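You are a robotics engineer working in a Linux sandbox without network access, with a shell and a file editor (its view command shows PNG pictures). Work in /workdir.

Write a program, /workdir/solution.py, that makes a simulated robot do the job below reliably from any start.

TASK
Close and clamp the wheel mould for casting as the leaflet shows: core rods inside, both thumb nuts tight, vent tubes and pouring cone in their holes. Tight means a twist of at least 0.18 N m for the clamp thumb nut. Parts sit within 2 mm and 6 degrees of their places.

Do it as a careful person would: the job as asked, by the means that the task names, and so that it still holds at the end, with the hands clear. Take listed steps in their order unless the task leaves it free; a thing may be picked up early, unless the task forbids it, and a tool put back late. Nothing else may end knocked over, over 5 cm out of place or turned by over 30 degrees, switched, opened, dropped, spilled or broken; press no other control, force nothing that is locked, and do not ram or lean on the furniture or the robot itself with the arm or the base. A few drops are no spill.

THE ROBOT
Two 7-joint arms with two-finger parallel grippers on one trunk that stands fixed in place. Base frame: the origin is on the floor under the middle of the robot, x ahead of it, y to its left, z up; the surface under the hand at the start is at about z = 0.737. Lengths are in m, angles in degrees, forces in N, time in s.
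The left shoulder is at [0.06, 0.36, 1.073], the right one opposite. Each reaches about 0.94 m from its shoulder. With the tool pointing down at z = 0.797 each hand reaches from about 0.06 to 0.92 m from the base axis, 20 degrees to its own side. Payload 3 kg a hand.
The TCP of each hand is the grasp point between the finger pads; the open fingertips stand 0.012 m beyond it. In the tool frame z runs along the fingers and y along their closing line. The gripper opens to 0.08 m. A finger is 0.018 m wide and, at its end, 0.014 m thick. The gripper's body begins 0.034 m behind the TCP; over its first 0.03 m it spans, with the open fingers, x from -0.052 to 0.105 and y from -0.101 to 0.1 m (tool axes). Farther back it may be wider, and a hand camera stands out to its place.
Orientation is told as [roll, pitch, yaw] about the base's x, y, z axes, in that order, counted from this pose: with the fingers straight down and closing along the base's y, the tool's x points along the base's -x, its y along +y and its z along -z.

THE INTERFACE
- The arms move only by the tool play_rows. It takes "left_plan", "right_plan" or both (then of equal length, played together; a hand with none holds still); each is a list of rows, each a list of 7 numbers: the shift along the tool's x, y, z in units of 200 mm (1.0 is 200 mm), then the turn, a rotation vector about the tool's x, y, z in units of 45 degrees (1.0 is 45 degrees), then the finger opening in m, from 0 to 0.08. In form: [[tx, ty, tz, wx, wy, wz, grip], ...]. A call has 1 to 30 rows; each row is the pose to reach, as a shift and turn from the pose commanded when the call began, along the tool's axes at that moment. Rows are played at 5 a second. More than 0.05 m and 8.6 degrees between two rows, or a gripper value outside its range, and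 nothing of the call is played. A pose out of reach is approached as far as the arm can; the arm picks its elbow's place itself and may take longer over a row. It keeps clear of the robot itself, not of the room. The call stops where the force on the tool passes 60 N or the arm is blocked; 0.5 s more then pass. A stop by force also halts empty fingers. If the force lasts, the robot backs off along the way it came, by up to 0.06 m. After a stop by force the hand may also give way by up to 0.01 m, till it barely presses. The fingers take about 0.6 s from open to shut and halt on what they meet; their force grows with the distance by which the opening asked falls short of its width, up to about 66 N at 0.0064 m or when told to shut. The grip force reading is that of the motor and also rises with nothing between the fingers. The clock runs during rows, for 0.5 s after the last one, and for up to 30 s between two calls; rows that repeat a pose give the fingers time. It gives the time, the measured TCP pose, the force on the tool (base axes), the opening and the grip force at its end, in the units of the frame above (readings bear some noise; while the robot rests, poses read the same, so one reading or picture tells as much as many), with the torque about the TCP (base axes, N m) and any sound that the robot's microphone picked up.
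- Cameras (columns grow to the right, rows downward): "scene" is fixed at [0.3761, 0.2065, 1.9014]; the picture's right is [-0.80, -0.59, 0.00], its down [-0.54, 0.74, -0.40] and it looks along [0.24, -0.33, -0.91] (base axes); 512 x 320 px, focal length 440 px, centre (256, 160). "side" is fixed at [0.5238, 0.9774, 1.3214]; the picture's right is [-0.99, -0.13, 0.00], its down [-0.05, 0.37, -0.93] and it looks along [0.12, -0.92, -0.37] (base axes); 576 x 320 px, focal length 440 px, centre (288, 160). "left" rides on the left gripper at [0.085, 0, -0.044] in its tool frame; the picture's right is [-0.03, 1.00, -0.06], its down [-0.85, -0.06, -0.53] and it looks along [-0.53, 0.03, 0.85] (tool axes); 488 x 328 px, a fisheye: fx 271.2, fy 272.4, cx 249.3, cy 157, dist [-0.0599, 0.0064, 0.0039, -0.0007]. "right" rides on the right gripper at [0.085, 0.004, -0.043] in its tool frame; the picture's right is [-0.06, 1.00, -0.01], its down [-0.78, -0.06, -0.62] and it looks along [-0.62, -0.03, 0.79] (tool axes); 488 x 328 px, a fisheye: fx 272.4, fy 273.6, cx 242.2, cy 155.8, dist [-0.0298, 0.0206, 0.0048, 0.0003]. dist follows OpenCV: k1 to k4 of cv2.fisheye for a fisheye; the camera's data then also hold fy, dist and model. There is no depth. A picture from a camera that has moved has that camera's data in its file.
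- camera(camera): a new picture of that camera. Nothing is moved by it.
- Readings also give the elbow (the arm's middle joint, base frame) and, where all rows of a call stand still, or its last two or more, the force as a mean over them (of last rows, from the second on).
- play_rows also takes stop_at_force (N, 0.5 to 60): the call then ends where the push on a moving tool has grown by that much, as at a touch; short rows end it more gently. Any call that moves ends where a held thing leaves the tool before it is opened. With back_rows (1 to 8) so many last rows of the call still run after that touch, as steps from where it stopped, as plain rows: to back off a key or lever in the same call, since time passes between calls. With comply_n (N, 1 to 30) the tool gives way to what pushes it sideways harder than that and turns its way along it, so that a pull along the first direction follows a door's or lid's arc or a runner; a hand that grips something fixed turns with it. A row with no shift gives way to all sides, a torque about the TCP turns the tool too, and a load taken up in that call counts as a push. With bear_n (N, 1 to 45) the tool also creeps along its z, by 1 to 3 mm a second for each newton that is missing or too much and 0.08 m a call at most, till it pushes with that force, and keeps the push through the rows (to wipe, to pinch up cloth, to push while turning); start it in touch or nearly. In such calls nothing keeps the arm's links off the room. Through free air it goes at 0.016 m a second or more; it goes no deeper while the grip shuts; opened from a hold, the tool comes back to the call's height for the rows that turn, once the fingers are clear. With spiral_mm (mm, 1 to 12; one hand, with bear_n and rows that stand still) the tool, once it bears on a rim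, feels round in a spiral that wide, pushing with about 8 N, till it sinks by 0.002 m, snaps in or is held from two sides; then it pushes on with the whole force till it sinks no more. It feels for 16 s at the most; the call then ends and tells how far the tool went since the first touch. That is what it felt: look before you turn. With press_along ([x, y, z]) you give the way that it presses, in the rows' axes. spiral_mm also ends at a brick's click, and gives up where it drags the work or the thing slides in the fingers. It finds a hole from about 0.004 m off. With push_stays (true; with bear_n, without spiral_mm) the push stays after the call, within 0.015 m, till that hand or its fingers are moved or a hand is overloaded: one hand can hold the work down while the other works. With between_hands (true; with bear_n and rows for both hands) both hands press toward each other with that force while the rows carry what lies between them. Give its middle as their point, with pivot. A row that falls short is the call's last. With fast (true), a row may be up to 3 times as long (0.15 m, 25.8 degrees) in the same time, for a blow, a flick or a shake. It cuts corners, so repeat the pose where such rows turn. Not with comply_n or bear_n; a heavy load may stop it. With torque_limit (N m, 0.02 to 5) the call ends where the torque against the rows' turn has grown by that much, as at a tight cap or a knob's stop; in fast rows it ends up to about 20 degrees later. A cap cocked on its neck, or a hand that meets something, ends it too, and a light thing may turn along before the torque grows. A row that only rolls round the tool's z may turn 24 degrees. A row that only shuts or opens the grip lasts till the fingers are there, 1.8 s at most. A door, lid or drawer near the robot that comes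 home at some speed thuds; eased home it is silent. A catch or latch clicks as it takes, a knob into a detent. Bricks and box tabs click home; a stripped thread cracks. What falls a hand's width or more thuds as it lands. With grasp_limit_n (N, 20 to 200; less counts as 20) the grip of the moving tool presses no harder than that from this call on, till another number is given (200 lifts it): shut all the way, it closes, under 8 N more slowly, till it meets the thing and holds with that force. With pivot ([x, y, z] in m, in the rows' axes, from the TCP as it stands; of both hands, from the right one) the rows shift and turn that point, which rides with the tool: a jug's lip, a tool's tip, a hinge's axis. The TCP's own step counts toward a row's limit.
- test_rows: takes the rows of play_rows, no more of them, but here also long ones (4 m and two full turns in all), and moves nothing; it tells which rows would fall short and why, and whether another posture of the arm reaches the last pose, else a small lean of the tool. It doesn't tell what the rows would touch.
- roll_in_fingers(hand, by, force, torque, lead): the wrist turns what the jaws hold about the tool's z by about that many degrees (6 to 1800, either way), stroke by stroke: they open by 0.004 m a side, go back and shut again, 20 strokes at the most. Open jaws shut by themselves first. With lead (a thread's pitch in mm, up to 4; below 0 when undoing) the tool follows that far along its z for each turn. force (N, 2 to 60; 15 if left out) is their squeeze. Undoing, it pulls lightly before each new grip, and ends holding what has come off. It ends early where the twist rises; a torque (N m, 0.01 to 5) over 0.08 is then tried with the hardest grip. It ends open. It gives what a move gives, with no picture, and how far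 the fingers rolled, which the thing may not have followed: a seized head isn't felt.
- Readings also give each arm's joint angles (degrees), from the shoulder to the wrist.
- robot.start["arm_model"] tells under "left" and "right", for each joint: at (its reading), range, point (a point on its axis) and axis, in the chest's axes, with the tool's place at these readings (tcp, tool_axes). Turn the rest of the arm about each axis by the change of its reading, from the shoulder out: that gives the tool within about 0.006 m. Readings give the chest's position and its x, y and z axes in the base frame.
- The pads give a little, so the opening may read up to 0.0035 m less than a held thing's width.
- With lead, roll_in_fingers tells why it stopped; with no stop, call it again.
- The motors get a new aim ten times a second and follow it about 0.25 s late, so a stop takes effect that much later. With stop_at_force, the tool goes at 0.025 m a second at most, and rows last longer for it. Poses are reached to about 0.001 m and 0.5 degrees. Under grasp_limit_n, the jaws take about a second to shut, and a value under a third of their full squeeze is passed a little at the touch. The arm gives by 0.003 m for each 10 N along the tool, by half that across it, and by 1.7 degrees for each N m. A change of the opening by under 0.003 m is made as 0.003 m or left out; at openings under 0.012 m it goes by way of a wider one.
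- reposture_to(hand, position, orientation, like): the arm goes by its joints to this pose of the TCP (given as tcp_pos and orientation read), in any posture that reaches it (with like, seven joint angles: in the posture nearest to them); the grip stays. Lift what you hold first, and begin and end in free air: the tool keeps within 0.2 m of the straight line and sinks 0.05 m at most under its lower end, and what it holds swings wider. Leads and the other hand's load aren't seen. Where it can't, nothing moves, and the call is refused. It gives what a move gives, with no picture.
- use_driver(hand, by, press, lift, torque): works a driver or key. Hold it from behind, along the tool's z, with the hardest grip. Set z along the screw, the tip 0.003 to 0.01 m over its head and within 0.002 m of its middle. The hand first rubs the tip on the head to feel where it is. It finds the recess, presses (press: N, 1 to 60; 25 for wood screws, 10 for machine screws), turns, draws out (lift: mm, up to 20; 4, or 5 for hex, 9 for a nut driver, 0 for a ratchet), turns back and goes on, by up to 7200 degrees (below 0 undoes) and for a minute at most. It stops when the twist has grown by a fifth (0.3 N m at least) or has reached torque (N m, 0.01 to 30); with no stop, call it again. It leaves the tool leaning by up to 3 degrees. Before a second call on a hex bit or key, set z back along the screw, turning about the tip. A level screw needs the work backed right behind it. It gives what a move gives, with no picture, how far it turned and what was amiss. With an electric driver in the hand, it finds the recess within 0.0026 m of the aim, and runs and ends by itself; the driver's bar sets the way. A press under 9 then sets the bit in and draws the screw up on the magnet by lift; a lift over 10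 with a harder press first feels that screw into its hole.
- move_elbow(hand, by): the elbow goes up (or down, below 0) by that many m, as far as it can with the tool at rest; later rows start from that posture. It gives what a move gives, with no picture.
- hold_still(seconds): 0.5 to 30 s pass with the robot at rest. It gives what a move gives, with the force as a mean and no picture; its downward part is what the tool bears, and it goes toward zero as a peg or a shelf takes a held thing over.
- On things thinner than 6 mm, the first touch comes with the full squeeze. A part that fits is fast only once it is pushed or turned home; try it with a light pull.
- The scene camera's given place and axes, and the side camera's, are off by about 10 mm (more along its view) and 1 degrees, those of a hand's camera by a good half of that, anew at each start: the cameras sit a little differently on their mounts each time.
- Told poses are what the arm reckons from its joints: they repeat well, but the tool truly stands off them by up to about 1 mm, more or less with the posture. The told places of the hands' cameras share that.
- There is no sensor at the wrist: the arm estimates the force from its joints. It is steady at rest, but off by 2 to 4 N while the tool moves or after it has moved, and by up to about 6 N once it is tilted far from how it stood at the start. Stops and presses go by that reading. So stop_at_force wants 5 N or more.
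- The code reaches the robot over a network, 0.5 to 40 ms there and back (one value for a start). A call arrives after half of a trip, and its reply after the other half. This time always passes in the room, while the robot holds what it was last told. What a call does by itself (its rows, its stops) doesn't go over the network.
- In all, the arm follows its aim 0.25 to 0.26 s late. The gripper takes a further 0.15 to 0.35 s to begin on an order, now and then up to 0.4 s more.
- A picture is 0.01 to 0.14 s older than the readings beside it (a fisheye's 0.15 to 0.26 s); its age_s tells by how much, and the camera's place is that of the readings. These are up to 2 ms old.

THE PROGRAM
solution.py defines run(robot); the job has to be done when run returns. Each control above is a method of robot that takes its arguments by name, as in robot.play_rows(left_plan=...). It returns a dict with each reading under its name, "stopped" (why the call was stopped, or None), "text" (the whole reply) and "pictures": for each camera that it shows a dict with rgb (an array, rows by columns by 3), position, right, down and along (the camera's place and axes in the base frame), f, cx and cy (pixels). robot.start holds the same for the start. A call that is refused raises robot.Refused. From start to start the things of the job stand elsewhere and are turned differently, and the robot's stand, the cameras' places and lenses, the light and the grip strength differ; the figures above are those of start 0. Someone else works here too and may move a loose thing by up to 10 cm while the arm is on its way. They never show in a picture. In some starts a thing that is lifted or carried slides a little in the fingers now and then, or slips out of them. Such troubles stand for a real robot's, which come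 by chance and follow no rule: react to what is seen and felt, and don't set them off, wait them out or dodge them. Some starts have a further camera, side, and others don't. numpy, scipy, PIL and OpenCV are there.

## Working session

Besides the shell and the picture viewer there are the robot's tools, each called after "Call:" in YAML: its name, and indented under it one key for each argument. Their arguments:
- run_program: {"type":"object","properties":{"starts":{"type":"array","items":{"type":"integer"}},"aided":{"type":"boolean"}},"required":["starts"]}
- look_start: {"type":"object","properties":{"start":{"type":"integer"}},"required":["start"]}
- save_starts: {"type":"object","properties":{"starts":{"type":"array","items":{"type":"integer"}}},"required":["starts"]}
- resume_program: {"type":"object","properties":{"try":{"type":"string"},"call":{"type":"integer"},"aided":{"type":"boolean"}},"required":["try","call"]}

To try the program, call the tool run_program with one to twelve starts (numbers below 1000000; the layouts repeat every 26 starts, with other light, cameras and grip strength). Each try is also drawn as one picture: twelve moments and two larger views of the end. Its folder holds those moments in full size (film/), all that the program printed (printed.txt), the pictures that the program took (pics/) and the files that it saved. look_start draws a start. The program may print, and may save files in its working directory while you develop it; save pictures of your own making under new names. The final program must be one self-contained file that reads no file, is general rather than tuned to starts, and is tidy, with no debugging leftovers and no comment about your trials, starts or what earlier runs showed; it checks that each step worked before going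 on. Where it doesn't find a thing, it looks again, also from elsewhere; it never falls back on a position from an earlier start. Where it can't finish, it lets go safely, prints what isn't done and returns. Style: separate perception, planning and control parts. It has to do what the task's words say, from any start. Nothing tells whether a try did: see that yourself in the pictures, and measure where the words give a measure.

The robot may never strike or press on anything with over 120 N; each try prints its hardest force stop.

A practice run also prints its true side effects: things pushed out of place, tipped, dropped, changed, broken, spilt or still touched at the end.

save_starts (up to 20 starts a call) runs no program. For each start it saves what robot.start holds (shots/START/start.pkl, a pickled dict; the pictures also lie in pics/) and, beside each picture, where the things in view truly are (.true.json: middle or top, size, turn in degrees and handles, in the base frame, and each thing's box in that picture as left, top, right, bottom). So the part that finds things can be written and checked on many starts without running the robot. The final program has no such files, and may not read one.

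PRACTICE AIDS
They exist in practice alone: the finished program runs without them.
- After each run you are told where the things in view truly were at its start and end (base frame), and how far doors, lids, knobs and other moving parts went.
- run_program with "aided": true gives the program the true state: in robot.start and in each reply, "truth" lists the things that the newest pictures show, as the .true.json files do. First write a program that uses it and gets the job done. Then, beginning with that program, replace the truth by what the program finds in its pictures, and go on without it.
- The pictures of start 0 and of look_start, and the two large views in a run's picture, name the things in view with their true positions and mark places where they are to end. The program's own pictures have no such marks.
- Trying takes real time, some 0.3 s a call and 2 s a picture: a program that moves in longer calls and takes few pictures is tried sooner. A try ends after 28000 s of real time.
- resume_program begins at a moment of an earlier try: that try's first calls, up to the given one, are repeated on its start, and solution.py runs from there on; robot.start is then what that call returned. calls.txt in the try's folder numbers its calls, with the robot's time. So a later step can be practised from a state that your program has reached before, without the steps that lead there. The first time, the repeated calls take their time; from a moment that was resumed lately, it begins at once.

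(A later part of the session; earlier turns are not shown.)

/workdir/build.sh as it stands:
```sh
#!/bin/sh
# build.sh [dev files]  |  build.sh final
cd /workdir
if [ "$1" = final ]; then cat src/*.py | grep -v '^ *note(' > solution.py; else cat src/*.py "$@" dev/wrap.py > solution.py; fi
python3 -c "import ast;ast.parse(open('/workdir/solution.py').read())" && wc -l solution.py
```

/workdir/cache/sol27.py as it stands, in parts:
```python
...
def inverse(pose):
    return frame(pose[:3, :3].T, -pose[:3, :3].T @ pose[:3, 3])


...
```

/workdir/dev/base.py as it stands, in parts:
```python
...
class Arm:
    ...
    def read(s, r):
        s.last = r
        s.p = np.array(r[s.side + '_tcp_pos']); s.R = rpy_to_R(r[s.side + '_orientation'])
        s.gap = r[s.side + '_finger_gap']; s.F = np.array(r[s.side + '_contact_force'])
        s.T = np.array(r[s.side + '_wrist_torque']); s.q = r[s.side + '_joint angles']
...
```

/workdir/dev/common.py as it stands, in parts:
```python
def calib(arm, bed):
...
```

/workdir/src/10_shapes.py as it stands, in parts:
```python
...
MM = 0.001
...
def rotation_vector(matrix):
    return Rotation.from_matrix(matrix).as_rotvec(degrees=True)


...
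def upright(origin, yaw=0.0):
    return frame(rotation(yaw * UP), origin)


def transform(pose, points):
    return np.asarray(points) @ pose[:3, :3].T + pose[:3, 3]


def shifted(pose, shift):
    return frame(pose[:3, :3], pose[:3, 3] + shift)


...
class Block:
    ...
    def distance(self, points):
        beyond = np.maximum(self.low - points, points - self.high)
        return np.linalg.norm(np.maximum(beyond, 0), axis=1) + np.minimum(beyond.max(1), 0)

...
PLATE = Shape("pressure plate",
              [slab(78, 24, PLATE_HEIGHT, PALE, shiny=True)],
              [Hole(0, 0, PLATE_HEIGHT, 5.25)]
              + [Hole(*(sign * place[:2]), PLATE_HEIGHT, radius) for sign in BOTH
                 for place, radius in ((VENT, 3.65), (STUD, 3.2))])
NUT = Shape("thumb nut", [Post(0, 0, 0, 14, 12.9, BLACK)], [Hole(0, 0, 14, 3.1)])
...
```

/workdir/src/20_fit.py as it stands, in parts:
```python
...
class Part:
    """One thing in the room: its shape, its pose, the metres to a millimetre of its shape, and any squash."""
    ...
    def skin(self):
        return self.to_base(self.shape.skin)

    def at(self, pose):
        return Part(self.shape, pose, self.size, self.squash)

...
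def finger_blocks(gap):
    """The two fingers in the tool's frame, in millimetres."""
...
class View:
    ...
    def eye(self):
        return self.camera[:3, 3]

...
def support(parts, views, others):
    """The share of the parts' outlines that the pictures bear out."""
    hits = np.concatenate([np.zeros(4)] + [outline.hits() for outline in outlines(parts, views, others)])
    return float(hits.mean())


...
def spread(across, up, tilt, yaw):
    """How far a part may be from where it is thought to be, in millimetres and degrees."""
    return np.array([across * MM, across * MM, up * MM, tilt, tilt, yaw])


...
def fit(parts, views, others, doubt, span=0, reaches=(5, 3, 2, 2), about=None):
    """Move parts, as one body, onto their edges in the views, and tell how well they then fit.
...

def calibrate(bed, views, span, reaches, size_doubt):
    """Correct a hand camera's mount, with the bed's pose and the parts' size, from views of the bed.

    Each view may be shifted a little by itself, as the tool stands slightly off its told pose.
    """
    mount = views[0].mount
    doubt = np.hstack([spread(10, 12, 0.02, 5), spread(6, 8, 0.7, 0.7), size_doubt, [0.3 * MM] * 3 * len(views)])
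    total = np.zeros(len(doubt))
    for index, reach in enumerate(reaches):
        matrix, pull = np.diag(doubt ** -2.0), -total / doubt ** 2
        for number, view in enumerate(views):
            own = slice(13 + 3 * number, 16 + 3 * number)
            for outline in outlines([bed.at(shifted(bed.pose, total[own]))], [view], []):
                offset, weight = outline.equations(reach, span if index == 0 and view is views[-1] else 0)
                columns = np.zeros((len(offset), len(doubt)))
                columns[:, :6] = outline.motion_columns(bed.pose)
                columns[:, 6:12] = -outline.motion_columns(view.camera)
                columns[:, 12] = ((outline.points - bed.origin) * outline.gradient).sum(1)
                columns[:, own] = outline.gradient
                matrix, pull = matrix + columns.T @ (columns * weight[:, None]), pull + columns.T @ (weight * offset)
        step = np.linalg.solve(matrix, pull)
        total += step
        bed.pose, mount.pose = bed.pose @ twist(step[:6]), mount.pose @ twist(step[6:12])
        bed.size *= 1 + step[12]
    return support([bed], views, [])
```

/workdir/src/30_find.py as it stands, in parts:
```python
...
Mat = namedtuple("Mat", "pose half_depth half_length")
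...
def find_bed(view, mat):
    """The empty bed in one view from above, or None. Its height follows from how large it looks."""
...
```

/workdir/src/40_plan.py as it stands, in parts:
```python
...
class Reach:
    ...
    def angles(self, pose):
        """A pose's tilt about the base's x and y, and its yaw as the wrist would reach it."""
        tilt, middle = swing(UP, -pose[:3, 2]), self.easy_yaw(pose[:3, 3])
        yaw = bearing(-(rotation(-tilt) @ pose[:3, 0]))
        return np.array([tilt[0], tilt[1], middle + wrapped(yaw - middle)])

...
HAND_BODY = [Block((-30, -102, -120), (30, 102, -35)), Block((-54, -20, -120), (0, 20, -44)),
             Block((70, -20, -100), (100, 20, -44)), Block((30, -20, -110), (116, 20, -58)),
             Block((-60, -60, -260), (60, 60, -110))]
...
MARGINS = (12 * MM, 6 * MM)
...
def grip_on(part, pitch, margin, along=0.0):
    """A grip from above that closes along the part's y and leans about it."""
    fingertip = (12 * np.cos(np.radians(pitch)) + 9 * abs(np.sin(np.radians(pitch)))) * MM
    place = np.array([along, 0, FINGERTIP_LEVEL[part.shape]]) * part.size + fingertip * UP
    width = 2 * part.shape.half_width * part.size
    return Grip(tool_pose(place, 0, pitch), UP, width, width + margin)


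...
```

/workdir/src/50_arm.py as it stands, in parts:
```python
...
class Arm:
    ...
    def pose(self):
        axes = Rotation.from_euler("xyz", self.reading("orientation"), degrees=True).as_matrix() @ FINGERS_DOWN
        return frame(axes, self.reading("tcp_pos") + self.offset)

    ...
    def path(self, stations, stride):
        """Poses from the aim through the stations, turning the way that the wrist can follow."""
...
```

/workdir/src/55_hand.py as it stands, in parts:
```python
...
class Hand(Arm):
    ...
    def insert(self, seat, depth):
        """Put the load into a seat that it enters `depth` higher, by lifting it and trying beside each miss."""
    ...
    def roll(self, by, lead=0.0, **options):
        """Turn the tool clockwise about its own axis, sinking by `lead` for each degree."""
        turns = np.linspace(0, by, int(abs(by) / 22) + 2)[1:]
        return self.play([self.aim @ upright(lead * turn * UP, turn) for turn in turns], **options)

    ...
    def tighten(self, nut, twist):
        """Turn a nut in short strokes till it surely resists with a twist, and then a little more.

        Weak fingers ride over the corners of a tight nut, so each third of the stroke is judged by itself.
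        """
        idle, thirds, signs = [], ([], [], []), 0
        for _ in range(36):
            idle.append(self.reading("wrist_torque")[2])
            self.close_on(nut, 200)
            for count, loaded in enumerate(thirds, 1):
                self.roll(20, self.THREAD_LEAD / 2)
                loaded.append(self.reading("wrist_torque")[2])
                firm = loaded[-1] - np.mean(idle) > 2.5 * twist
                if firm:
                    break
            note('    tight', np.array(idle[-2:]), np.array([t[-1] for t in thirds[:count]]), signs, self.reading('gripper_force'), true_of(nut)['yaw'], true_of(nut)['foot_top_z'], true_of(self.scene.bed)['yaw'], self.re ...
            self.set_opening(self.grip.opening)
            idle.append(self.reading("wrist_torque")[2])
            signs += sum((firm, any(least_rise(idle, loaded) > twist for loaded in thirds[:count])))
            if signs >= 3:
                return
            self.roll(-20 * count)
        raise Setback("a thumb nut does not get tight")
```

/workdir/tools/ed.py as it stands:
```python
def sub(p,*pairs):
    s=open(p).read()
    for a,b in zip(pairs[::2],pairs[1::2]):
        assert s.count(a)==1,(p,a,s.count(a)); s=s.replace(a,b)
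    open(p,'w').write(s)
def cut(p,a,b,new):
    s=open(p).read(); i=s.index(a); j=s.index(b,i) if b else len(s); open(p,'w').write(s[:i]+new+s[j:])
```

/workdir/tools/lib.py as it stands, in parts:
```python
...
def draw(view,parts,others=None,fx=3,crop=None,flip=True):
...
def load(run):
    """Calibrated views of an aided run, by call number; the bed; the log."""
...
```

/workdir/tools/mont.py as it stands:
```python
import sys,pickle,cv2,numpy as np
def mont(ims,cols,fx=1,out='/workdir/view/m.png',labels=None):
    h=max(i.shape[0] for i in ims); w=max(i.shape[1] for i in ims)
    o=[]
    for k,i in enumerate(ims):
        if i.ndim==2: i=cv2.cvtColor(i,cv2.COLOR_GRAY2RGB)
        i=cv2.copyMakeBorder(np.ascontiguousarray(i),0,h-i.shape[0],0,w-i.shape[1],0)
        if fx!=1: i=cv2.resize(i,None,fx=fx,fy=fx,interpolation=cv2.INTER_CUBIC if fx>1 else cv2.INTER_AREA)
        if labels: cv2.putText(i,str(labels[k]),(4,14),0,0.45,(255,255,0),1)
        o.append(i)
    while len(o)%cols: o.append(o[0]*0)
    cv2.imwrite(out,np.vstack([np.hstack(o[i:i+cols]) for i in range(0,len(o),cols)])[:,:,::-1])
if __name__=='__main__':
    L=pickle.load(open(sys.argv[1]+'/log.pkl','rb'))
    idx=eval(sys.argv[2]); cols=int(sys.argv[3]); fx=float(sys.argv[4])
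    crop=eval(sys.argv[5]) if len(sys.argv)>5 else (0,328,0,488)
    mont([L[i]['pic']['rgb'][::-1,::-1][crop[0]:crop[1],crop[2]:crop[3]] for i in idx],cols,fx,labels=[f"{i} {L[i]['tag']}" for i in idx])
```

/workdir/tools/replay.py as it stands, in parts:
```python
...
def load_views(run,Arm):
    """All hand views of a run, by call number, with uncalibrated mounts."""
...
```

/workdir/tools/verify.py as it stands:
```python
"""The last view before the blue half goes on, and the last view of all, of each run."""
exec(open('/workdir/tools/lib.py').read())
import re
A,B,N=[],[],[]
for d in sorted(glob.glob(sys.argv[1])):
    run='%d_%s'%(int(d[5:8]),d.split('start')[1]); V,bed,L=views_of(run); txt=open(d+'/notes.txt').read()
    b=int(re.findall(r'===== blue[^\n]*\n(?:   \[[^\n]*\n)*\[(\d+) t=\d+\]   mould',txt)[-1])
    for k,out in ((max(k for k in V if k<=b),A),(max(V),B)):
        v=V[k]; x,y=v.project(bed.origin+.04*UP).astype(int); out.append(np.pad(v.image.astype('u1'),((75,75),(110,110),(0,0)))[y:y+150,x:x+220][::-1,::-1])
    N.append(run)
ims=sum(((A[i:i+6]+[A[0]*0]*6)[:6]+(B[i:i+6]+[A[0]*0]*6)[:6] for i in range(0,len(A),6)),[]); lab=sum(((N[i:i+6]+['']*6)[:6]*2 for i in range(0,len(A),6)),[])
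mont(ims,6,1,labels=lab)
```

```bash
cd /workdir; head -12 runs/034_start515/notes.txt | cut -c1-220; grep -n -B3 -A14 'SETBACK' runs/034_start507/notes.txt | cut -c1-250 | head -120; python3 tools/verify.py 'runs/034*'; cat tools/tight.py
```

```text
[6 t=7] bed 0.986 [641.59 -53.13 737.76]
[21 t=45] right calibrated 0.29 [643.05 -52.66 716.93] 1.023 @643.0,-52.7,716.9
[21 t=45] SETBACK the right camera does not show the bed clearly
   [25] ! move_elbow right hand out of reach, approached as far as the arm can: row 1
[28 t=58] bed 0.988 [641.34 -52.77 737.44]
[43 t=96] right calibrated 0.99 [644.07 -56.87 743.42] 1.003 @644.1,-56.9,743.4
   [44] ! move_elbow right hand out of reach, approached as far as the arm can: row 1
[59 t=129] left calibrated 0.99 [643.84 -57.02 743.22] 1.003 @643.8,-57.0,743.2
[76 t=165]   guess blue mould half 0.907 @631.1,-281.9,744.2
[76 t=165]   guess pink mould half 0.969 @608.4,120.1,743.8
[76 t=165]   guess wooden rack 0.951 @776.0,110.3,744.3
[76 t=165]   guess wooden stand 0.962 @734.6,-219.5,744.5
70-[183 t=329]   reached 0.0 [-2.  -0.7  0.6]
71-[186 t=332]   gripped @724.5,135.5,757.2 47.3 47.9 36.1 [-2.1 -0.6  0.6]
72-   [188] ! play_rows stopped in row 3 (left hand): the held thing left the tool; 
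73:[188 t=335] SETBACK the pressure plate slipped out of the fingers
74-[207 t=372]   guess wooden rack 0.97 @699.2,312.2,757.7
75-[207 t=372]   guess wooden stand 0.894 @731.9,-17.1,757.6
76-[207 t=372]   guess pressure plate 0.994 @724.8,135.7,757.6
77-[207 t=372]   guess thumb nut 0.941 @684.1,-160.5,757.8
78-[207 t=372]   guess thumb nut 0.939 @694.6,-67.3,757.8
79-[207 t=372]   guess pouring cone 0.794 @758.7,-17.2,758.0
80-[207 t=372]   guess vent tube 0.825 @701.3,289.6,758.3
81-[207 t=372]   guess vent tube 0.881 @705.8,245.1,758.0
82-[207 t=372] survey 8 8 late @724.8,135.7,757.6  nut @684.1,-160.5,757.8  nut @694.6,-67.3,757.8 cone @758.7,-17.2,758.0 tube @705.8,245.1,759.0 tube @701.3,289.6,759.0
83-[207 t=372] ===== pressure plate pressure plate fit left 3.2 [  0.  -0. -93.] [ -0.   0. -85.]
84-[212 t=390]   mould 0.97 clam @614.7,121.1,757.0 pink @615.3,121.3,767.2 blue @615.6,121.8,785.2
85-[216 t=395]   located 0.99 @724.9,135.6,757.2 [ 0.1  -0.06 -0.42]
86-[219 t=399]   hover 0.05 @724.9,135.6,757.2
87:[219 t=399] SETBACK the pressure plate is not where it was
88-[264 t=504]   guess wooden rack 0.865 @699.2,312.3,757.7
89-[264 t=504]   guess wooden stand 0.845 @732.0,-17.1,757.4
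90-[264 t=504]   guess pressure plate 0.981 @765.4,95.1,757.5
91-[264 t=504]   guess thumb nut 0.923 @684.1,-160.6,757.5
92-[264 t=504]   guess thumb nut 0.953 @694.6,-67.3,757.6
93-[264 t=504]   guess pouring cone 0.775 @758.9,-17.3,757.4
94-[264 t=504]   guess vent tube 0.892 @701.4,289.8,758.7
95-[264 t=504]   guess vent tube 0.911 @705.8,245.3,758.6
96-[264 t=504] survey 8 8 late @765.4,95.1,757.5  nut @694.6,-67.3,757.6  nut @684.1,-160.6,757.5 cone @758.9,-17.3,757.4 tube @705.8,245.3,759.0 tube @701.4,289.8,759.0
97-[264 t=504] ===== pressure plate pressure plate drag left 0.7 [  0.  -0. -15.] [  0.  -0. -15.]
98-   [265] ! move_elbow right hand out of reach, approached as far as the arm can: row 1
99-   [266] ! move_elbow right hand out of reach, approached as far as the arm can: row 1
100-   [267] ! move_elbow right hand out of reach, approached as far as the arm can: row 1
101-[272 t=532]   located 0.99 @765.6,95.1,757.4 [ 0.25 -0.04 -0.12]
"""Per tightening pass: cycles, the last readings over idle, grip."""
import glob,re,sys,numpy as np
for f in sorted(glob.glob(sys.argv[1]+'/notes.txt')):
    out=[]
    for blk in open(f).read().split('===== tighten')[1:]:
        rows=re.findall(r'tight \[(.*?)\] \[(.*?)\] \d+ ([0-9.]+) (\S+)',blk)
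        if not rows: continue
        idle=np.mean([float(x) for r in rows for x in r[0].split()])
        out.append(f"{len(rows):2d}c "+'/'.join('%.2f'%(max(map(float,r[1].split()))-idle) for r in rows[-3:])+(' d%.0f'%((float(rows[-2][3])-float(rows[-1][3])+90)%360-90) if len(rows)>1 else ''))
    print(f.split('/')[1],rows[0][2] if out else '',' | '.join(out))
```

View /workdir/view/m.png

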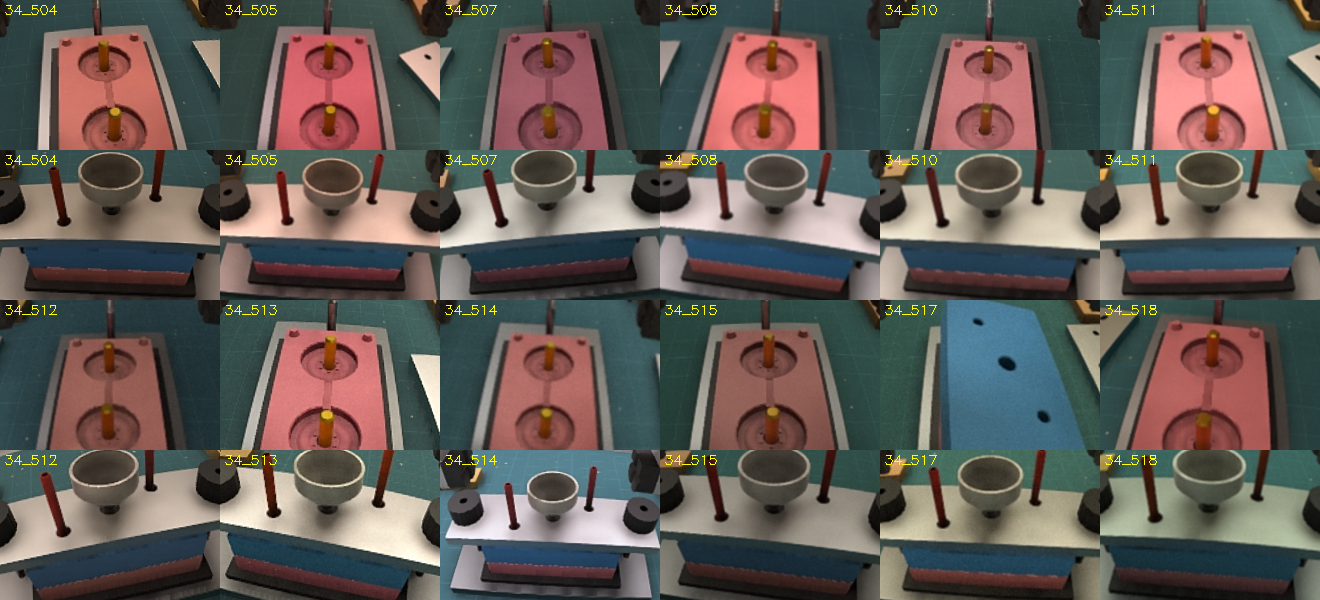

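```bash
cd /workdir && python3 tools/tight.py 'runs/034*'; sed -n '101,175p' runs/034_start507/notes.txt | grep -v guess | cut -c1-220; cat > /tmp/t.py <<'E'
exec(open('/workdir/tools/lib.py').read())
R,arms,V=load_views('34_515',Arm); ks=list(V); print(ks[:22],[V[k].side for k in ks[:22]])
vs=[V[k] for k in ks if k>=6]
bed=find_bed(vs[0],Mat(upright(vs[0].tool[:3,3]+(.07,0,-.18)),.15,.35)); print(bed.origin/MM)
some=vs[1:8]; m0=some[0].mount.pose.copy(); ims=[]
for k in range(7):
    ims.append(draw(some[k],[bed],fx=1))
    sh=calibrate(bed,some[:k+1],30,(8,6,4,3,2,2),.03); d=inverse(m0)@some[0].mount.pose
    print(round(sh,2),bed.origin/MM,round(bed.size/MM,3),d[:3,3]/MM,rotation_vector(d[:3,:3]),[round(support([bed],[v],[]),2) for v in some[:k+1]])
    ims.append(draw(some[k],[bed],fx=1))
mont(ims[:6],3,.95)
E
python3 /tmp/t.py
```

```text
034_start504 32.6 11c 0.33/0.37/0.22 d0 | 11c 0.27/0.23/0.28 d0 |  4c 0.35/0.23/0.37 d0 | 10c 0.25/0.13/0.30 d0
034_start505 52.1 12c 0.32/0.25/0.36 d0 | 10c 0.18/0.59/0.59 d0 |  2c 0.48/0.54 d0 |  2c 0.52/0.56 d0
034_start507 60.0 13c 0.21/0.37/0.76 d0 |  9c 0.12/0.39/1.37 d0 |  2c 1.34/1.20 d0 |  2c 1.40/1.24 d0
034_start508 62.5  9c 0.17/0.31/0.54 d0 |  7c 0.10/0.49/0.60 d0 |  2c 0.40/0.47 d0 |  2c 0.59/0.63 d0
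034_start510 58.9 14c 0.23/0.34/0.85 d0 | 10c 0.26/0.61/0.68 d0 |  2c 0.82/0.78 d0 |  2c 0.66/0.57 d0
034_start511 55.5 13c 0.13/0.29/0.63 d0 |  9c 0.30/0.43/0.40 d0 |  2c 0.69/0.64 d0 |  3c 0.52/0.41/0.28 d0
034_start512 53.2  9c 0.31/0.33/0.25 d0 | 12c 0.41/0.37/0.41 d0 |  2c 0.42/0.64 d0 |  2c 0.48/0.37 d0
034_start513 50.9 13c 0.20/0.31/0.54 d0 |  9c 0.25/0.45/0.73 d0 |  2c 0.50/0.59 d0 |  2c 0.59/0.57 d0
034_start514 49.4 15c 0.26/0.35/0.64 d0 | 10c 0.20/0.35/0.57 d0 |  2c 0.50/0.53 d0 |  2c 0.42/0.53 d0
034_start515 59.2 12c 0.27/0.89/1.07 d0 |  6c 0.23/0.33/0.49 d0 |  2c 0.94/0.97 d0 |  2c 0.51/0.53 d0
034_start517 55.7 14c 0.31/0.40/0.42 d0 | 11c 0.27/0.69/0.57 d0 |  2c 0.69/0.65 d0 |  2c 0.71/0.97 d0
034_start518 33.2 11c 0.36/0.43/0.43 d0 | 10c 0.27/0.52/0.63 d0 |  2c 0.56/0.56 d0 |  2c 0.38/0.48 d0
[272 t=532]   located 0.99 @765.6,95.1,757.4 [ 0.25 -0.04 -0.12]
[276 t=542]   drag [-3.2 -1.2  4.3]
[277 t=544]   dragged [-0.4 -2.1  3.6]
   [297] ! move_elbow right hand out of reach, approached as far as the arm can: row 1
[321 t=638] survey 8 8 late @760.0,112.9,757.5  nut @694.6,-67.3,757.7  nut @684.1,-160.5,757.7 cone @758.9,-17.3,757.6 tube @701.4,289.9,759.0 tube @705.8,245.3,759.0
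[321 t=638] ===== pressure plate pressure plate drag left 0.5 [ -0.   0. -15.] [ -0.   0. -15.]
[326 t=666]   located 0.99 @760.2,113.0,757.5 [ 0.19  0.09 -0.03]
[330 t=676]   drag [-2.3  0.8  3.9]
[331 t=678]   dragged [ 0.6 -2.1  2.9]
   [342] ! move_elbow left hand out of reach, approached as far as the arm can: row 1
   [343] ! move_elbow left hand out of reach, approached as far as the arm can: row 1
   [344] ! move_elbow left hand out of reach, approached as far as the arm can: row 1
   [354] ! move_elbow right hand out of reach, approached as far as the arm can: row 1
   [355] ! move_elbow right hand out of reach, approached as far as the arm can: row 1
   [356] ! move_elbow right hand out of reach, approached as far as the arm can: row 1
   [370] ! move_elbow left hand out of reach, approached as far as the arm can: row 1
[383 t=788] survey 8 8 late @741.8,118.0,757.5  nut @694.6,-67.3,757.7  nut @684.1,-160.5,757.6 cone @758.8,-17.5,757.5 tube @701.4,289.8,759.0 tube @705.9,245.1,759.0
[383 t=788] ===== pressure plate pressure plate fit left 3.3 [  0.  -0. -94.] [ -0.   0. -85.]
   [384] ! move_elbow right hand out of reach, approached as far as the arm can: row 1
   [385] ! move_elbow right hand out of reach, approached as far as the arm can: row 1
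   [386] ! move_elbow right hand out of reach, approached as far as the arm can: row 1
[391 t=813]   mould 0.98 clam @614.6,120.9,757.0 pink @615.1,121.2,767.2 blue @615.5,121.7,785.2
[395 t=818]   located 0.99 @741.8,118.0,757.2 [-0.02  0.04 -0.3 ]
[398 t=823]   hover 0.97 @742.0,117.9,757.2
[399 t=825]   reached 0.0 [-1.3 -0.6  0.7]
[402 t=827]   gripped @742.0,117.8,757.1 47.6 47.9 37.0 [-1.9 -0.1  0.9]
[405 t=832]   in hand 0.96 [ 0.13  0.32 -0.18] [0.35 0.08 0.03] @615.6,120.6,832.5 47.6 mould 0.95
[409 t=839]    peck 0 [0. 0.] [-0.03  0.21] depth 14.5
[410 t=843]     down [ 1.13  0.25 -0.57] [-0.8 -0.8  0. ]
[414 t=849]   result 0.99 [ 0.06 -0.16 -0.26] 0.3 @615.3,121.2,802.8
[414 t=849] ===== thumb nut thumb nut fit right 1.2 [ 0. -0. 30.] [-0.  0. 63.]
[419 t=860]   mould 0.87 clam @615.1,121.2,757.1 pink @615.4,121.5,767.1 blue @615.9,121.8,785.1 pres @614.9,121.4,803.4
[423 t=867]   located 0.98 @684.4,-160.4,757.2 [ 0.24  0.1  -0.46]
[426 t=873]   hover 0.96 @684.4,-160.4,757.3
[428 t=876]   reached 0.0 [ 1.5 -0.5 -0.7]
[431 t=879]   gripped @684.4,-160.4,757.3 24.8 25.7 35.1 [ 1.4 -0.5 -0.6]
[434 t=885]   in hand 0.94 [ 0.15 -0.28 -0.  ] [ 0.  0. -0.] @607.6,185.9,834.3 24.8 mould 0.83
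[439 t=893]    peck 0 [0. 0.] [0.1  0.03] depth 1.0
[440 t=895]     down [ 0.34 -0.21  0.93] [ 2.9  0.9 -1.4]
[441 t=896]     stroke 68 True -0.27 [3.3 1.3 0.3] [0, 0]
[445 t=906]     stroke 180 True -0.35 [ 2.6 -0.4 -1.7] [0, 0]
[449 t=914]     stroke 180 True -0.22 [ 0.   1.1 -0.6] [0, 0]
[453 t=923]     stroke 180 True -0.21 [ 2.   0.6 -1.3] [0, 0]
[457 t=930]     stroke 112 True -0.28 [ 0.  -0.6 -0.3] [0, 0]
[462 t=936]   result 0.85 [0.13 0.13 0.04] 0.3 @608.8,186.9,815.3
   [463] ! move_elbow right hand out of reach, approached as far as the arm can: row 1
[468 t=948]   mould 0.92 clam @614.5,121.4,757.5 pink @615.0,121.4,767.4 blue @615.5,121.6,785.5 pres @614.6,121.5,803.6
[468 t=948]   nut over plate 0.92 4.56 @608.9,187.0,816.1 [0, 0]
[471 t=955]   reached 0.0 [-1.5 -0.6  0.3]
[475 t=963]     stroke 180 True 0.08 [-4.4  1.2 -1.1] [0, 0]
[479 t=972]     stroke 180 True 0.33 [-0.1 -1.4  0.1] [0, 0]
[483 t=980]     stroke 180 True -0.03 [-0.8  0.9  0.2] [0, 0]
[487 t=989]     stroke 180 True 0.18 [ 0.6 -3.7  0.1] [0, 0]
[491 t=997]     stroke 180 True 0.24 [-2.2  1.6 -3.3] [0, 0]
[495 t=1007]     stroke 180 True 0.21 [-1.5 -1.9  1.1] [0, 0]
[499 t=1013]     stroke 23 True 0.14 [-0.6 -2.7  1.1] [0, 0]
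[506 t=1023]   mould 0.86 clam @609.9,121.5,757.5 pink @610.4,120.8,767.4 blue @610.8,121.0,785.4 pres @609.9,121.6,803.3
[506 t=1023]   nut over plate 0.92 1.6 @605.5,187.1,812.9 [0, 0]
[506 t=1023] ===== thumb nut thumb nut fit right 1.0 [ 0.  0. 38.] [ 0.  0. 54.]
[2, 3, 6, 9, 11, 13, 15, 17, 19, 21, 23, 24, 28, 31, 33, 35, 37, 39, 41, 43, 47, 49] ['left', 'right', 'left', 'right', 'right', 'right', 'right', 'right', 'right', 'right', 'left', 'right', 'left', 'right', 'right', 'right', 'right', 'right', 'right', 'right', 'left', 'left']
[641.59 -53.13 737.76]
0.5 [644.95 -52.77 737.85] 0.958 [-0.11 -1.06 -1.1 ] [ 0.7  -0.07  0.01] [0.5]
0.47 [641.62 -51.19 748.2 ] 0.88 [-0.81 -1.33  3.98] [1.08 0.27 0.38] [0.5, 0.46]
0.53 [631.74 -52.76 741.35] 0.872 [ -0.35 -12.86   6.39] [ 1.3  -0.38  0.68] [0.48, 0.44, 0.7]
0.49 [633.87 -52.7  743.93] 0.866 [-0.79 -9.33  7.06] [ 1.56 -0.25  0.76] [0.48, 0.35, 0.68, 0.51]
0.36 [629.13 -37.25 742.5 ] 0.87 [ 15.24 -13.03   5.99] [ 2.03 -0.3   0.64] [0.2, 0.33, 0.72, 0.27, 0.29]
0.22 [638.5  -47.45 728.19] 0.956 [  6.23 -14.69  10.91] [ 0.26 -0.32  0.12] [0.1, 0.36, 0.11, 0.16, 0.19, 0.34]
0.26 [643.02 -52.71 719.35] 1.014 [  1.11 -15.01  12.19] [-0.2  -0.13  0.3 ] [0.11, 0.31, 0.15, 0.14, 0.19, 0.42, 0.39]
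```

View /workdir/view/m.png

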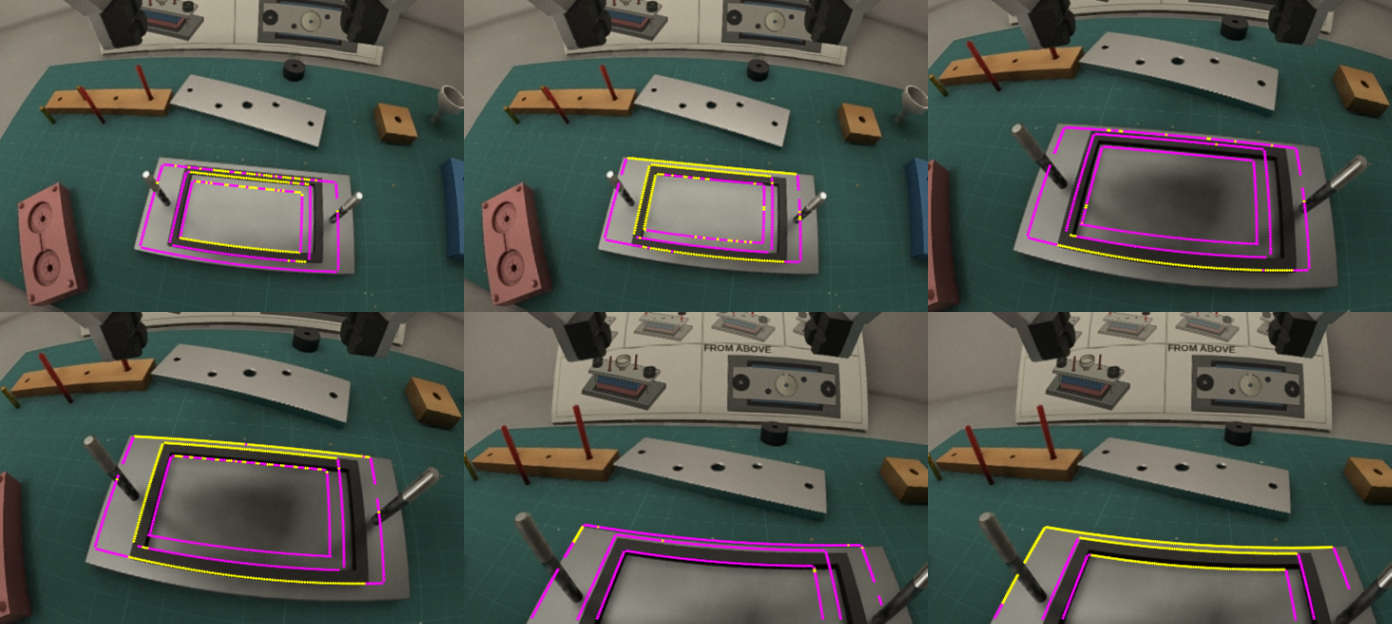

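```bash
cd /workdir && python3 - <<'E'
import sys; sys.path.insert(0,'tools')
from ed import *
sub('src/20_fit.py',
'''def calibrate(bed, views, span, reaches, size_doubt):
''','''def fit_at_any_range(part, view):
    """Fit a part that may look larger or smaller than expected, from several places along the line of sight."""
    guesses = [part.at(shifted(part.pose, share * (view.eye - part.origin))) for share in np.linspace(-0.12, 0.12, 7)]
    part.pose = max(guesses, key=lambda guess: fit([guess], [view], [], spread(10, 12, 0.02, 5), 30, (8, 5, 3, 2))).pose


def calibrate(bed, views, span, reaches, size_doubt):
''',
'''    mount = views[0].mount
    doubt =''','''    if len(views) == 1:
        fit_at_any_range(bed, views[0])
    mount = views[0].mount
    doubt =''')
E
cat > /tmp/t.py <<'E'
exec(open('/workdir/tools/lib.py').read())
import re
for d in sorted(glob.glob('runs/03[014]*'))[int(sys.argv[1])::2]:
    run='%d_%s'%(int(d[5:8]),d.split('start')[1])
    R,arms,V=load_views(run,Arm); b=int(re.search(r'\[(\d+) t=\d+\] bed 0.9',open(d+'/notes.txt').read())[1]) if re.search(r'\[(\d+) t=\d+\] bed 0.9',open(d+'/notes.txt').read()) else 6
    vs=[V[k] for k in V if k>=b]
    bed0=find_bed(vs[0],Mat(upright(vs[0].tool[:3,3]+(.07,0,-.18)),.15,.35))
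    mounts,off,pose,size,second=pickle.load(open(d+'/calib.pkl','rb'))
    some=vs[1:8]; m0=some[0].mount.pose.copy(); out=[]
    for sh in ((0,0,0),(.004,-.004,-.012),(-.004,.004,.012)):
        bed=bed0.at(shifted(bed0.pose,sh)); some[0].mount.pose=m0.copy(); S=[]
        for k in range(7): S.append(calibrate(bed,some[:k+1],30,(8,6,4,3,2,2),.03))
        calibrate(bed,some,0,(2,2,2),.03)
        out.append(f'{min(S):.2f} {np.abs(bed.origin-pose[:3,3]).max()/MM:.2f} {(bed.size-size)/MM:.3f}')
    print(run,round(size/MM,3),' | '.join(out),flush=True)
E
(python3 /tmp/t.py 0 > /tmp/a.txt & python3 /tmp/t.py 1 > /tmp/b.txt; wait); cat /tmp/a.txt /tmp/b.txt; grep 'tight' runs/034_start504/notes.txt | cut -c1-120
```

```text
30_209 0.933 0.99 0.00 -0.000 | 0.99 0.00 -0.000 | 0.99 0.00 -0.000
30_214 0.993 0.99 0.00 -0.000 | 0.99 0.00 0.000 | 0.99 0.00 -0.000
30_230 0.926 0.99 0.00 0.000 | 0.99 0.00 0.000 | 0.99 0.00 0.000
30_236 0.937 0.99 0.00 -0.000 | 0.99 0.00 -0.000 | 0.99 0.00 -0.000
30_239 0.932 0.99 0.00 0.000 | 0.99 0.00 0.000 | 0.99 0.00 0.000
30_242 0.971 0.99 0.00 0.000 | 0.99 0.00 0.000 | 0.99 0.00 0.000
31_296 0.953 0.99 0.00 -0.000 | 0.99 0.00 -0.000 | 0.99 0.00 -0.000
31_299 0.996 0.99 0.00 0.000 | 0.99 0.00 0.000 | 0.99 0.00 0.000
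31_302 0.925 0.99 0.01 -0.000 | 0.99 0.01 -0.000 | 0.99 0.01 -0.000
31_306 0.933 0.99 0.00 0.000 | 0.99 0.00 0.000 | 0.99 0.00 0.000
31_308 0.928 0.99 0.00 0.000 | 0.99 0.00 0.000 | 0.99 0.00 0.000
31_310 1.0 0.99 0.00 -0.000 | 0.99 0.00 -0.000 | 0.99 0.00 -0.000
34_504 0.952 0.99 0.01 -0.000 | 0.99 0.01 -0.000 | 0.99 0.01 -0.000
34_507 0.998 0.99 0.01 -0.000 | 0.99 0.01 -0.000 | 0.99 0.01 -0.000
34_510 0.928 0.99 0.00 -0.000 | 0.99 0.00 -0.000 | 0.99 0.01 -0.000
34_512 0.974 0.99 0.00 -0.000 | 0.99 0.00 -0.000 | 0.99 0.00 -0.000
34_514 0.931 0.95 0.01 -0.000 | 0.95 0.01 -0.000 | 0.95 0.01 -0.000
34_517 0.961 0.99 0.01 -0.000 | 0.99 0.01 -0.000 | 0.99 0.01 -0.000
30_211 0.982 0.99 0.00 -0.000 | 0.99 0.00 -0.000 | 0.99 0.00 -0.000
30_220 0.992 0.99 0.00 -0.000 | 0.99 0.00 -0.000 | 0.99 0.00 -0.000
30_234 0.94 0.99 0.00 0.000 | 0.99 0.00 0.000 | 0.99 0.00 0.000
30_238 0.975 0.99 0.00 0.000 | 0.99 0.00 0.000 | 0.99 0.00 0.000
30_241 0.962 0.99 0.01 -0.000 | 0.99 0.01 -0.000 | 0.99 0.01 -0.000
30_243 0.955 0.99 0.00 -0.000 | 0.99 0.00 -0.000 | 0.99 0.00 -0.000
31_297 0.944 0.99 0.00 -0.000 | 0.99 0.00 -0.000 | 0.99 0.00 -0.000
31_300 0.968 0.99 0.00 -0.000 | 0.99 0.00 -0.000 | 0.99 0.00 -0.000
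31_304 0.978 0.99 0.01 -0.000 | 0.99 0.01 -0.000 | 0.99 0.01 -0.000
31_307 0.999 0.99 0.00 0.000 | 0.99 0.00 0.000 | 0.99 0.00 0.000
31_309 0.956 0.99 0.00 0.000 | 0.99 0.00 0.000 | 0.99 0.00 0.000
31_311 0.944 0.99 0.00 0.000 | 0.99 0.00 0.000 | 0.99 0.00 0.000
34_505 0.94 0.99 0.00 -0.000 | 0.99 0.00 -0.000 | 0.99 0.00 -0.000
34_508 0.975 0.59 0.00 0.000 | 0.60 0.00 0.000 | 0.59 0.00 0.000
34_511 0.997 0.99 0.01 0.000 | 0.99 0.01 0.000 | 0.99 0.01 0.000
34_513 0.958 0.99 0.00 0.000 | 0.99 0.00 0.000 | 0.99 0.00 0.000
34_515 1.003 0.99 0.74 -0.003 | 0.99 0.74 -0.003 | 0.99 0.74 -0.003
34_518 1.003 0.99 0.00 -0.000 | 0.99 0.00 -0.000 | 0.99 0.00 -0.000
[402 t=699] ===== tighten right @615.9,-93.5,803.5 45.5
[410 t=711]     tight [0.1] [0.09 0.05 0.04] 0 32.9 0 [0, 0] 0 [-0.7 -1.4  3. ]
[416 t=718]     tight [ 0.04 -0.08] [ 0.01 -0.05  0.09] 0 33.1 0 [0, 0] 0 [-2.8 -2.1  1.8]
[422 t=724]     tight [0.09 0.04] [ 0.   -0.02 -0.05] 0 33.4 0 [0, 0] 0 [-0.4 -1.1  1.8]
[428 t=730]     tight [-0.04  0.13] [ 0.07 -0.03 -0.06] 0 32.8 0 [0, 0] 0 [-1.6 -0.1  1.4]
[434 t=736]     tight [-0.05 -0.02] [-0.08 -0.08 -0.01] 0 32.9 0 [0, 0] 0 [-1.5 -0.3  0.5]
[440 t=742]     tight [-0.02 -0.09] [-0.03  0.08  0.08] 0 33.3 0 [0, 0] 0 [-0.6  1.3  0.7]
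[446 t=749]     tight [ 0.1  -0.03] [-0.06  0.17  0.16] 0 32.9 0 [0, 0] 0 [-2.3  0.8  2.2]
[452 t=755]     tight [ 0.02 -0.08] [0.14 0.09 0.2 ] 0 32.6 0 [0, 0] 0 [-3.9 -0.7  0.5]
[458 t=761]     tight [-0.07  0.04] [0.27 0.33 0.27] 0 33.0 0 [0, 0] 0 [-4.8 -1.2  1.3]
[464 t=768]     tight [-0.01  0.04] [0.15 0.14 0.37] 1 33.4 0 [0, 0] 0 [-4.3 -2.   1.6]
[470 t=774]     tight [-0.02  0.  ] [0.   0.19 0.22] 2 32.8 0 [0, 0] 0 [-4.3  0.7  2.2]
[487 t=807] ===== tighten left @629.8,32.7,803.2 45.2
[495 t=819]     tight [0.26] [0.32 0.23 0.24] 0 33.1 0 [0, 0] 0 [ 1.3  0.8 -1.5]
[501 t=825]     tight [0.24 0.1 ] [0.14 0.17 0.25] 0 33.6 0 [0, 0] 0 [-0.4  0.7  0.4]
[507 t=832]     tight [0.1  0.19] [0.18 0.11 0.09] 0 33.1 0 [0, 0] 0 [ 1.2  0.5 -0.8]
[513 t=838]     tight [0.06 0.16] [0.36 0.12 0.16] 0 33.0 0 [0, 0] 0 [-0.2  2.5 -0.3]
[519 t=844]     tight [0.07 0.16] [0.21 0.3  0.3 ] 0 32.7 0 [0, 0] 0 [ 0.2  0.3 -1.1]
[525 t=850]     tight [0.15 0.14] [0.39 0.31 0.42] 0 33.3 0 [0, 0] 0 [-0.9  0.  -0.7]
[531 t=857]     tight [0.19 0.1 ] [0.13 0.37 0.09] 0 32.6 0 [0, 0] 0 [-1.7  1.1  0.7]
[537 t=863]     tight [0.08 0.05] [0.44 0.03 0.16] 0 33.2 0 [0, 0] 0 [ 0.3 -0.2 -0.5]
[543 t=869]     tight [0.17 0.06] [0.41 0.13 0.41] 1 32.7 0 [0, 0] 0 [-1.6  1.5  0.1]
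[549 t=875]     tight [0.24 0.09] [0.27 0.37 0.28] 2 32.9 0 [0, 0] 0 [-0.3  1.4  0. ]
[555 t=882]     tight [0.14 0.17] [0.03 0.36 0.42] 2 32.6 0 [0, 0] 0 [-2.2  0.4 -0.4]
[574 t=918] ===== tighten right @615.3,-92.9,803.2 45.5
[582 t=931]     tight [0.07] [0.11 0.13 0.35] 0 33.2 0 [0, 0] 0 [-4.  -2.1  2.2]
[588 t=937]     tight [0.03 0.04] [0.04 0.26 0.38] 0 32.6 0 [0, 0] 0 [ 0.1 -1.6  1.7]
[594 t=943]     tight [ 0.04 -0.03] [-0.04  0.09  0.26] 1 32.6 0 [0, 0] 0 [-3.  -2.4  2.2]
[600 t=950]     tight [-0.01  0.06] [0.03 0.25 0.4 ] 2 32.8 0 [0, 0] 0 [-4.1 -2.   2. ]
[617 t=983] ===== tighten left @630.4,33.2,802.7 45.4
[625 t=995]     tight [0.13] [0.23 0.39 0.37] 0 32.6 0 [0, 0] 0 [ 0.6  1.  -0.2]
[631 t=1001]     tight [0.15 0.16] [0.02 0.38 0.38] 0 33.1 0 [0, 0] 0 [ 1.   1.  -0.9]
[637 t=1008]     tight [0.11 0.1 ] [0.16 0.35 0.44] 0 32.6 0 [0, 0] 0 [ 3.4 -0.1 -1.2]
[643 t=1014]     tight [0.17 0.1 ] [0.25 0.27 0.31] 1 33.0 0 [0, 0] 0 [ 1.7 -0.8 -0.8]
[649 t=1021]     tight [0.09 0.15] [0.17 0.24 0.27] 2 33.3 0 [0, 0] 0 [-1.3  0.3  0.5]
[655 t=1027]     tight [0.08 0.03] [0.15 0.27 0.21] 2 33.1 0 [0, 0] 0 [-1.9 -0.8 -0.1]
[661 t=1034]     tight [0.1  0.13] [0.18 0.35 0.28] 2 32.6 0 [0, 0] 0 [ 1.7  0.  -1. ]
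[667 t=1040]     tight [0.05 0.01] [0.14 0.36 0.32] 2 33.0 0 [0, 0] 0 [ 0.   0.9 -1.4]
[673 t=1046]     tight [0.18 0.06] [0.11 0.24 0.2 ] 2 32.5 0 [0, 0] 0 [ 0.7  0.  -1.3]
[679 t=1052]     tight [0.04 0.17] [0.11 0.41 0.35] 2 32.7 0 [0, 0] 0 [-0.7  1.5 -1.2]
```

```bash
cd /workdir && python3 tools/tight.py 'runs/03[01]*' | sort -k2 -n | head -12; cat > /tmp/t.py <<'E'
exec(open('/workdir/tools/lib.py').read())
import re
for d in sorted(glob.glob('runs/030*')):
    txt=open(d+'/notes.txt').read(); g=float(re.search(r'tight \[.*?\] \[.*?\] \d+ ([0-9.]+)',txt)[1])
    if g>42: continue
    L=pickle.load(open(d+'/log.pkl','rb'))
    for m in list(re.finditer(r'\[(\d+) t=\d+\] ===== tighten (\w+)',txt))[2:]:
        k,side=int(m[1]),m[2]; out=[]
        e=max(int(x) for x in re.findall(r'\[(\d+) t=\d+\]     tight',txt[m.end():].split('=====')[0]))
        for n,kw,r in L[k+3:e+2]:
            p=np.array(r[side+'_tcp_pos']); nuts=[t for t in r.get('truth') or [] if 'nut' in t['name']]
            if not nuts: continue
            t=min(nuts,key=lambda t:np.linalg.norm(t['centre']-p))
            out.append(f"{r[side+'_orientation'][2]-t['yaw']:.0f}/{t['yaw']:.0f}:{r[side+'_wrist_torque'][2]:.2f}:{r[side+'_finger_gap']/MM:.1f}")
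        print(d,g,side,' '.join(out[:22]))
E
python3 /tmp/t.py
```

```text
030_start230 30.0 15c 0.32/0.27/0.22 d0 | 24c 0.20/0.25/0.35 d1 |  7c 0.35/0.23/0.24 d0
031_start300 31.6 12c 0.38/0.41/0.59 d0 |  8c 0.25/0.40/0.58 d0 |  2c 0.57/0.56 d0 |  2c 0.59/0.68 d0
030_start234 31.7 15c 0.28/0.54/0.48 d0 | 11c 0.10/0.28/0.69 d15 |  2c 0.86/0.74 d0
031_start309 32.3 12c 0.33/0.40/0.28 d0 | 13c 0.38/0.21/0.21 d0 |  2c 0.50/0.25 d0 |  6c 0.37/0.08/0.30 d0
031_start302 32.6 14c 0.23/0.30/0.53 d0 | 12c 0.19/0.51/0.44 d0 |  2c 0.66/0.50 d0 |  2c 0.43/0.45 d0
031_start297 38.6 14c 0.19/0.31/0.73 d0 |  5c 0.06/0.36/0.65 d0 |  2c 0.87/0.79 d0 |  2c 0.87/0.78 d0
030_start241 47.4 12c 0.26/0.36/0.40 d27 | 10c 0.27/0.42/0.86 d1 |  2c 0.87/0.73 d0
030_start242 47.5 11c 0.32/0.34/0.29 d59 |  6c 0.35/0.34/0.46 d31 |  2c 0.61/0.65 d0
030_start238 47.8 13c 0.13/1.03/1.03 d0 |  6c 0.18/0.59/0.74 d1 |  2c 1.03/1.02 d0
031_start311 50.3 12c 0.25/0.34/0.47 d0 |  9c 0.25/0.36/0.54 d0 |  2c 0.47/0.59 d0 |  2c 0.50/0.52 d0
031_start307 51.5 10c 0.26/0.33/1.22 d0 |  9c 0.20/1.02/0.87 d0 |  2c 0.90/0.56 d0 |  2c 0.88/0.94 d0
030_start236 52.1 12c 0.34/0.19/0.76 d52 | 10c 0.16/0.72/0.62 d0 |  2c 0.52/0.52 d0
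runs/030_start230 29.9 right 0/110:0.04:35.6 -0/110:0.05:35.6 -0/110:0.14:23.1 -18/109:0.23:22.9 -39/109:0.18:23.1 -59/109:0.15:23.1 -59/109:-0.08:36.3 1/109:-0.08:36.3 1/109:0.01:23.1 -18/108:0.23:22.9 -38/108:0.08:23.1 -58/108:0.23:23.1 -58/108:-0.01:36.3 2/108:0.02:36.3 2/108:-0.01:23.1 -18/108:0.19:22.9 -38/108:-0.18:23.1 -57/107:0.20:23.1 -57/107:-0.03:36.3 3/107:0.03:36.3 3/107:0.08:23.1 -17/107:0.18:22.9
runs/030_start234 32.2 right -1/112:0.16:36.3 -1/112:0.17:36.3 -1/112:0.34:23.6 -18/110:0.97:23.2 -18/110:0.20:36.0 1/110:-0.04:36.0 -0/111:-0.21:23.6 -18/110:0.85:23.2 -18/110:0.02:36.0
```

```bash
cd /workdir && cat > /tmp/t.py <<'E'
exec(open('/workdir/tools/lib.py').read())
s=.92*MM; plate=Part(PLATE,np.eye(4),s); g=grip_on(plate,30,2*MARGINS[0],-68)
pts=np.vstack([transform(g.hold,b.skin(3)*MM) for b in HAND_BODY+finger_blocks(g.width)])
for yaw in (0,20,30,40,45,50,60):
    nut=Part(NUT,upright((66*s,0,8*s),180+yaw),s); tool=nut.pose@grip_on(nut,0,MARGINS[0]).hold
    loc=transform(inverse(tool),pts)/MM
    print(yaw,[round(b.distance(loc).min()) for b in HAND_BODY])
E
python3 /tmp/t.py
```

```text
0 [69, 45, 169, 129, 59]
20 [52, 41, 159, 120, 47]
30 [38, 42, 153, 115, 40]
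40 [26, 44, 145, 110, 37]
45 [21, 46, 141, 107, 37]
50 [17, 49, 136, 104, 37]
60 [2, 57, 127, 98, 40]
```

```bash
cd /workdir && python3 - <<'E'
import sys; sys.path.insert(0,'tools')
from ed import *
sub('src/55_hand.py',
'''        Weak fingers ride over the corners of a tight nut, so each third of the stroke is judged by itself.
''','''        Weak fingers ride over the corners of a tight nut, so each third of the stroke is judged by itself,
        and late strokes take the nut at other angles.
''',
'''        for _ in range(36):
''','''        for stroke in range(36):
''',
'''            self.roll(-20 * count)
''','''            self.roll(-20 * count - 0.75 * (stroke > 15))
''')
E
./build.sh; df -h /workdir | tail -1
```

```text
1907 solution.py
/dev/vda        252G  4.5G   77G   6% /
```

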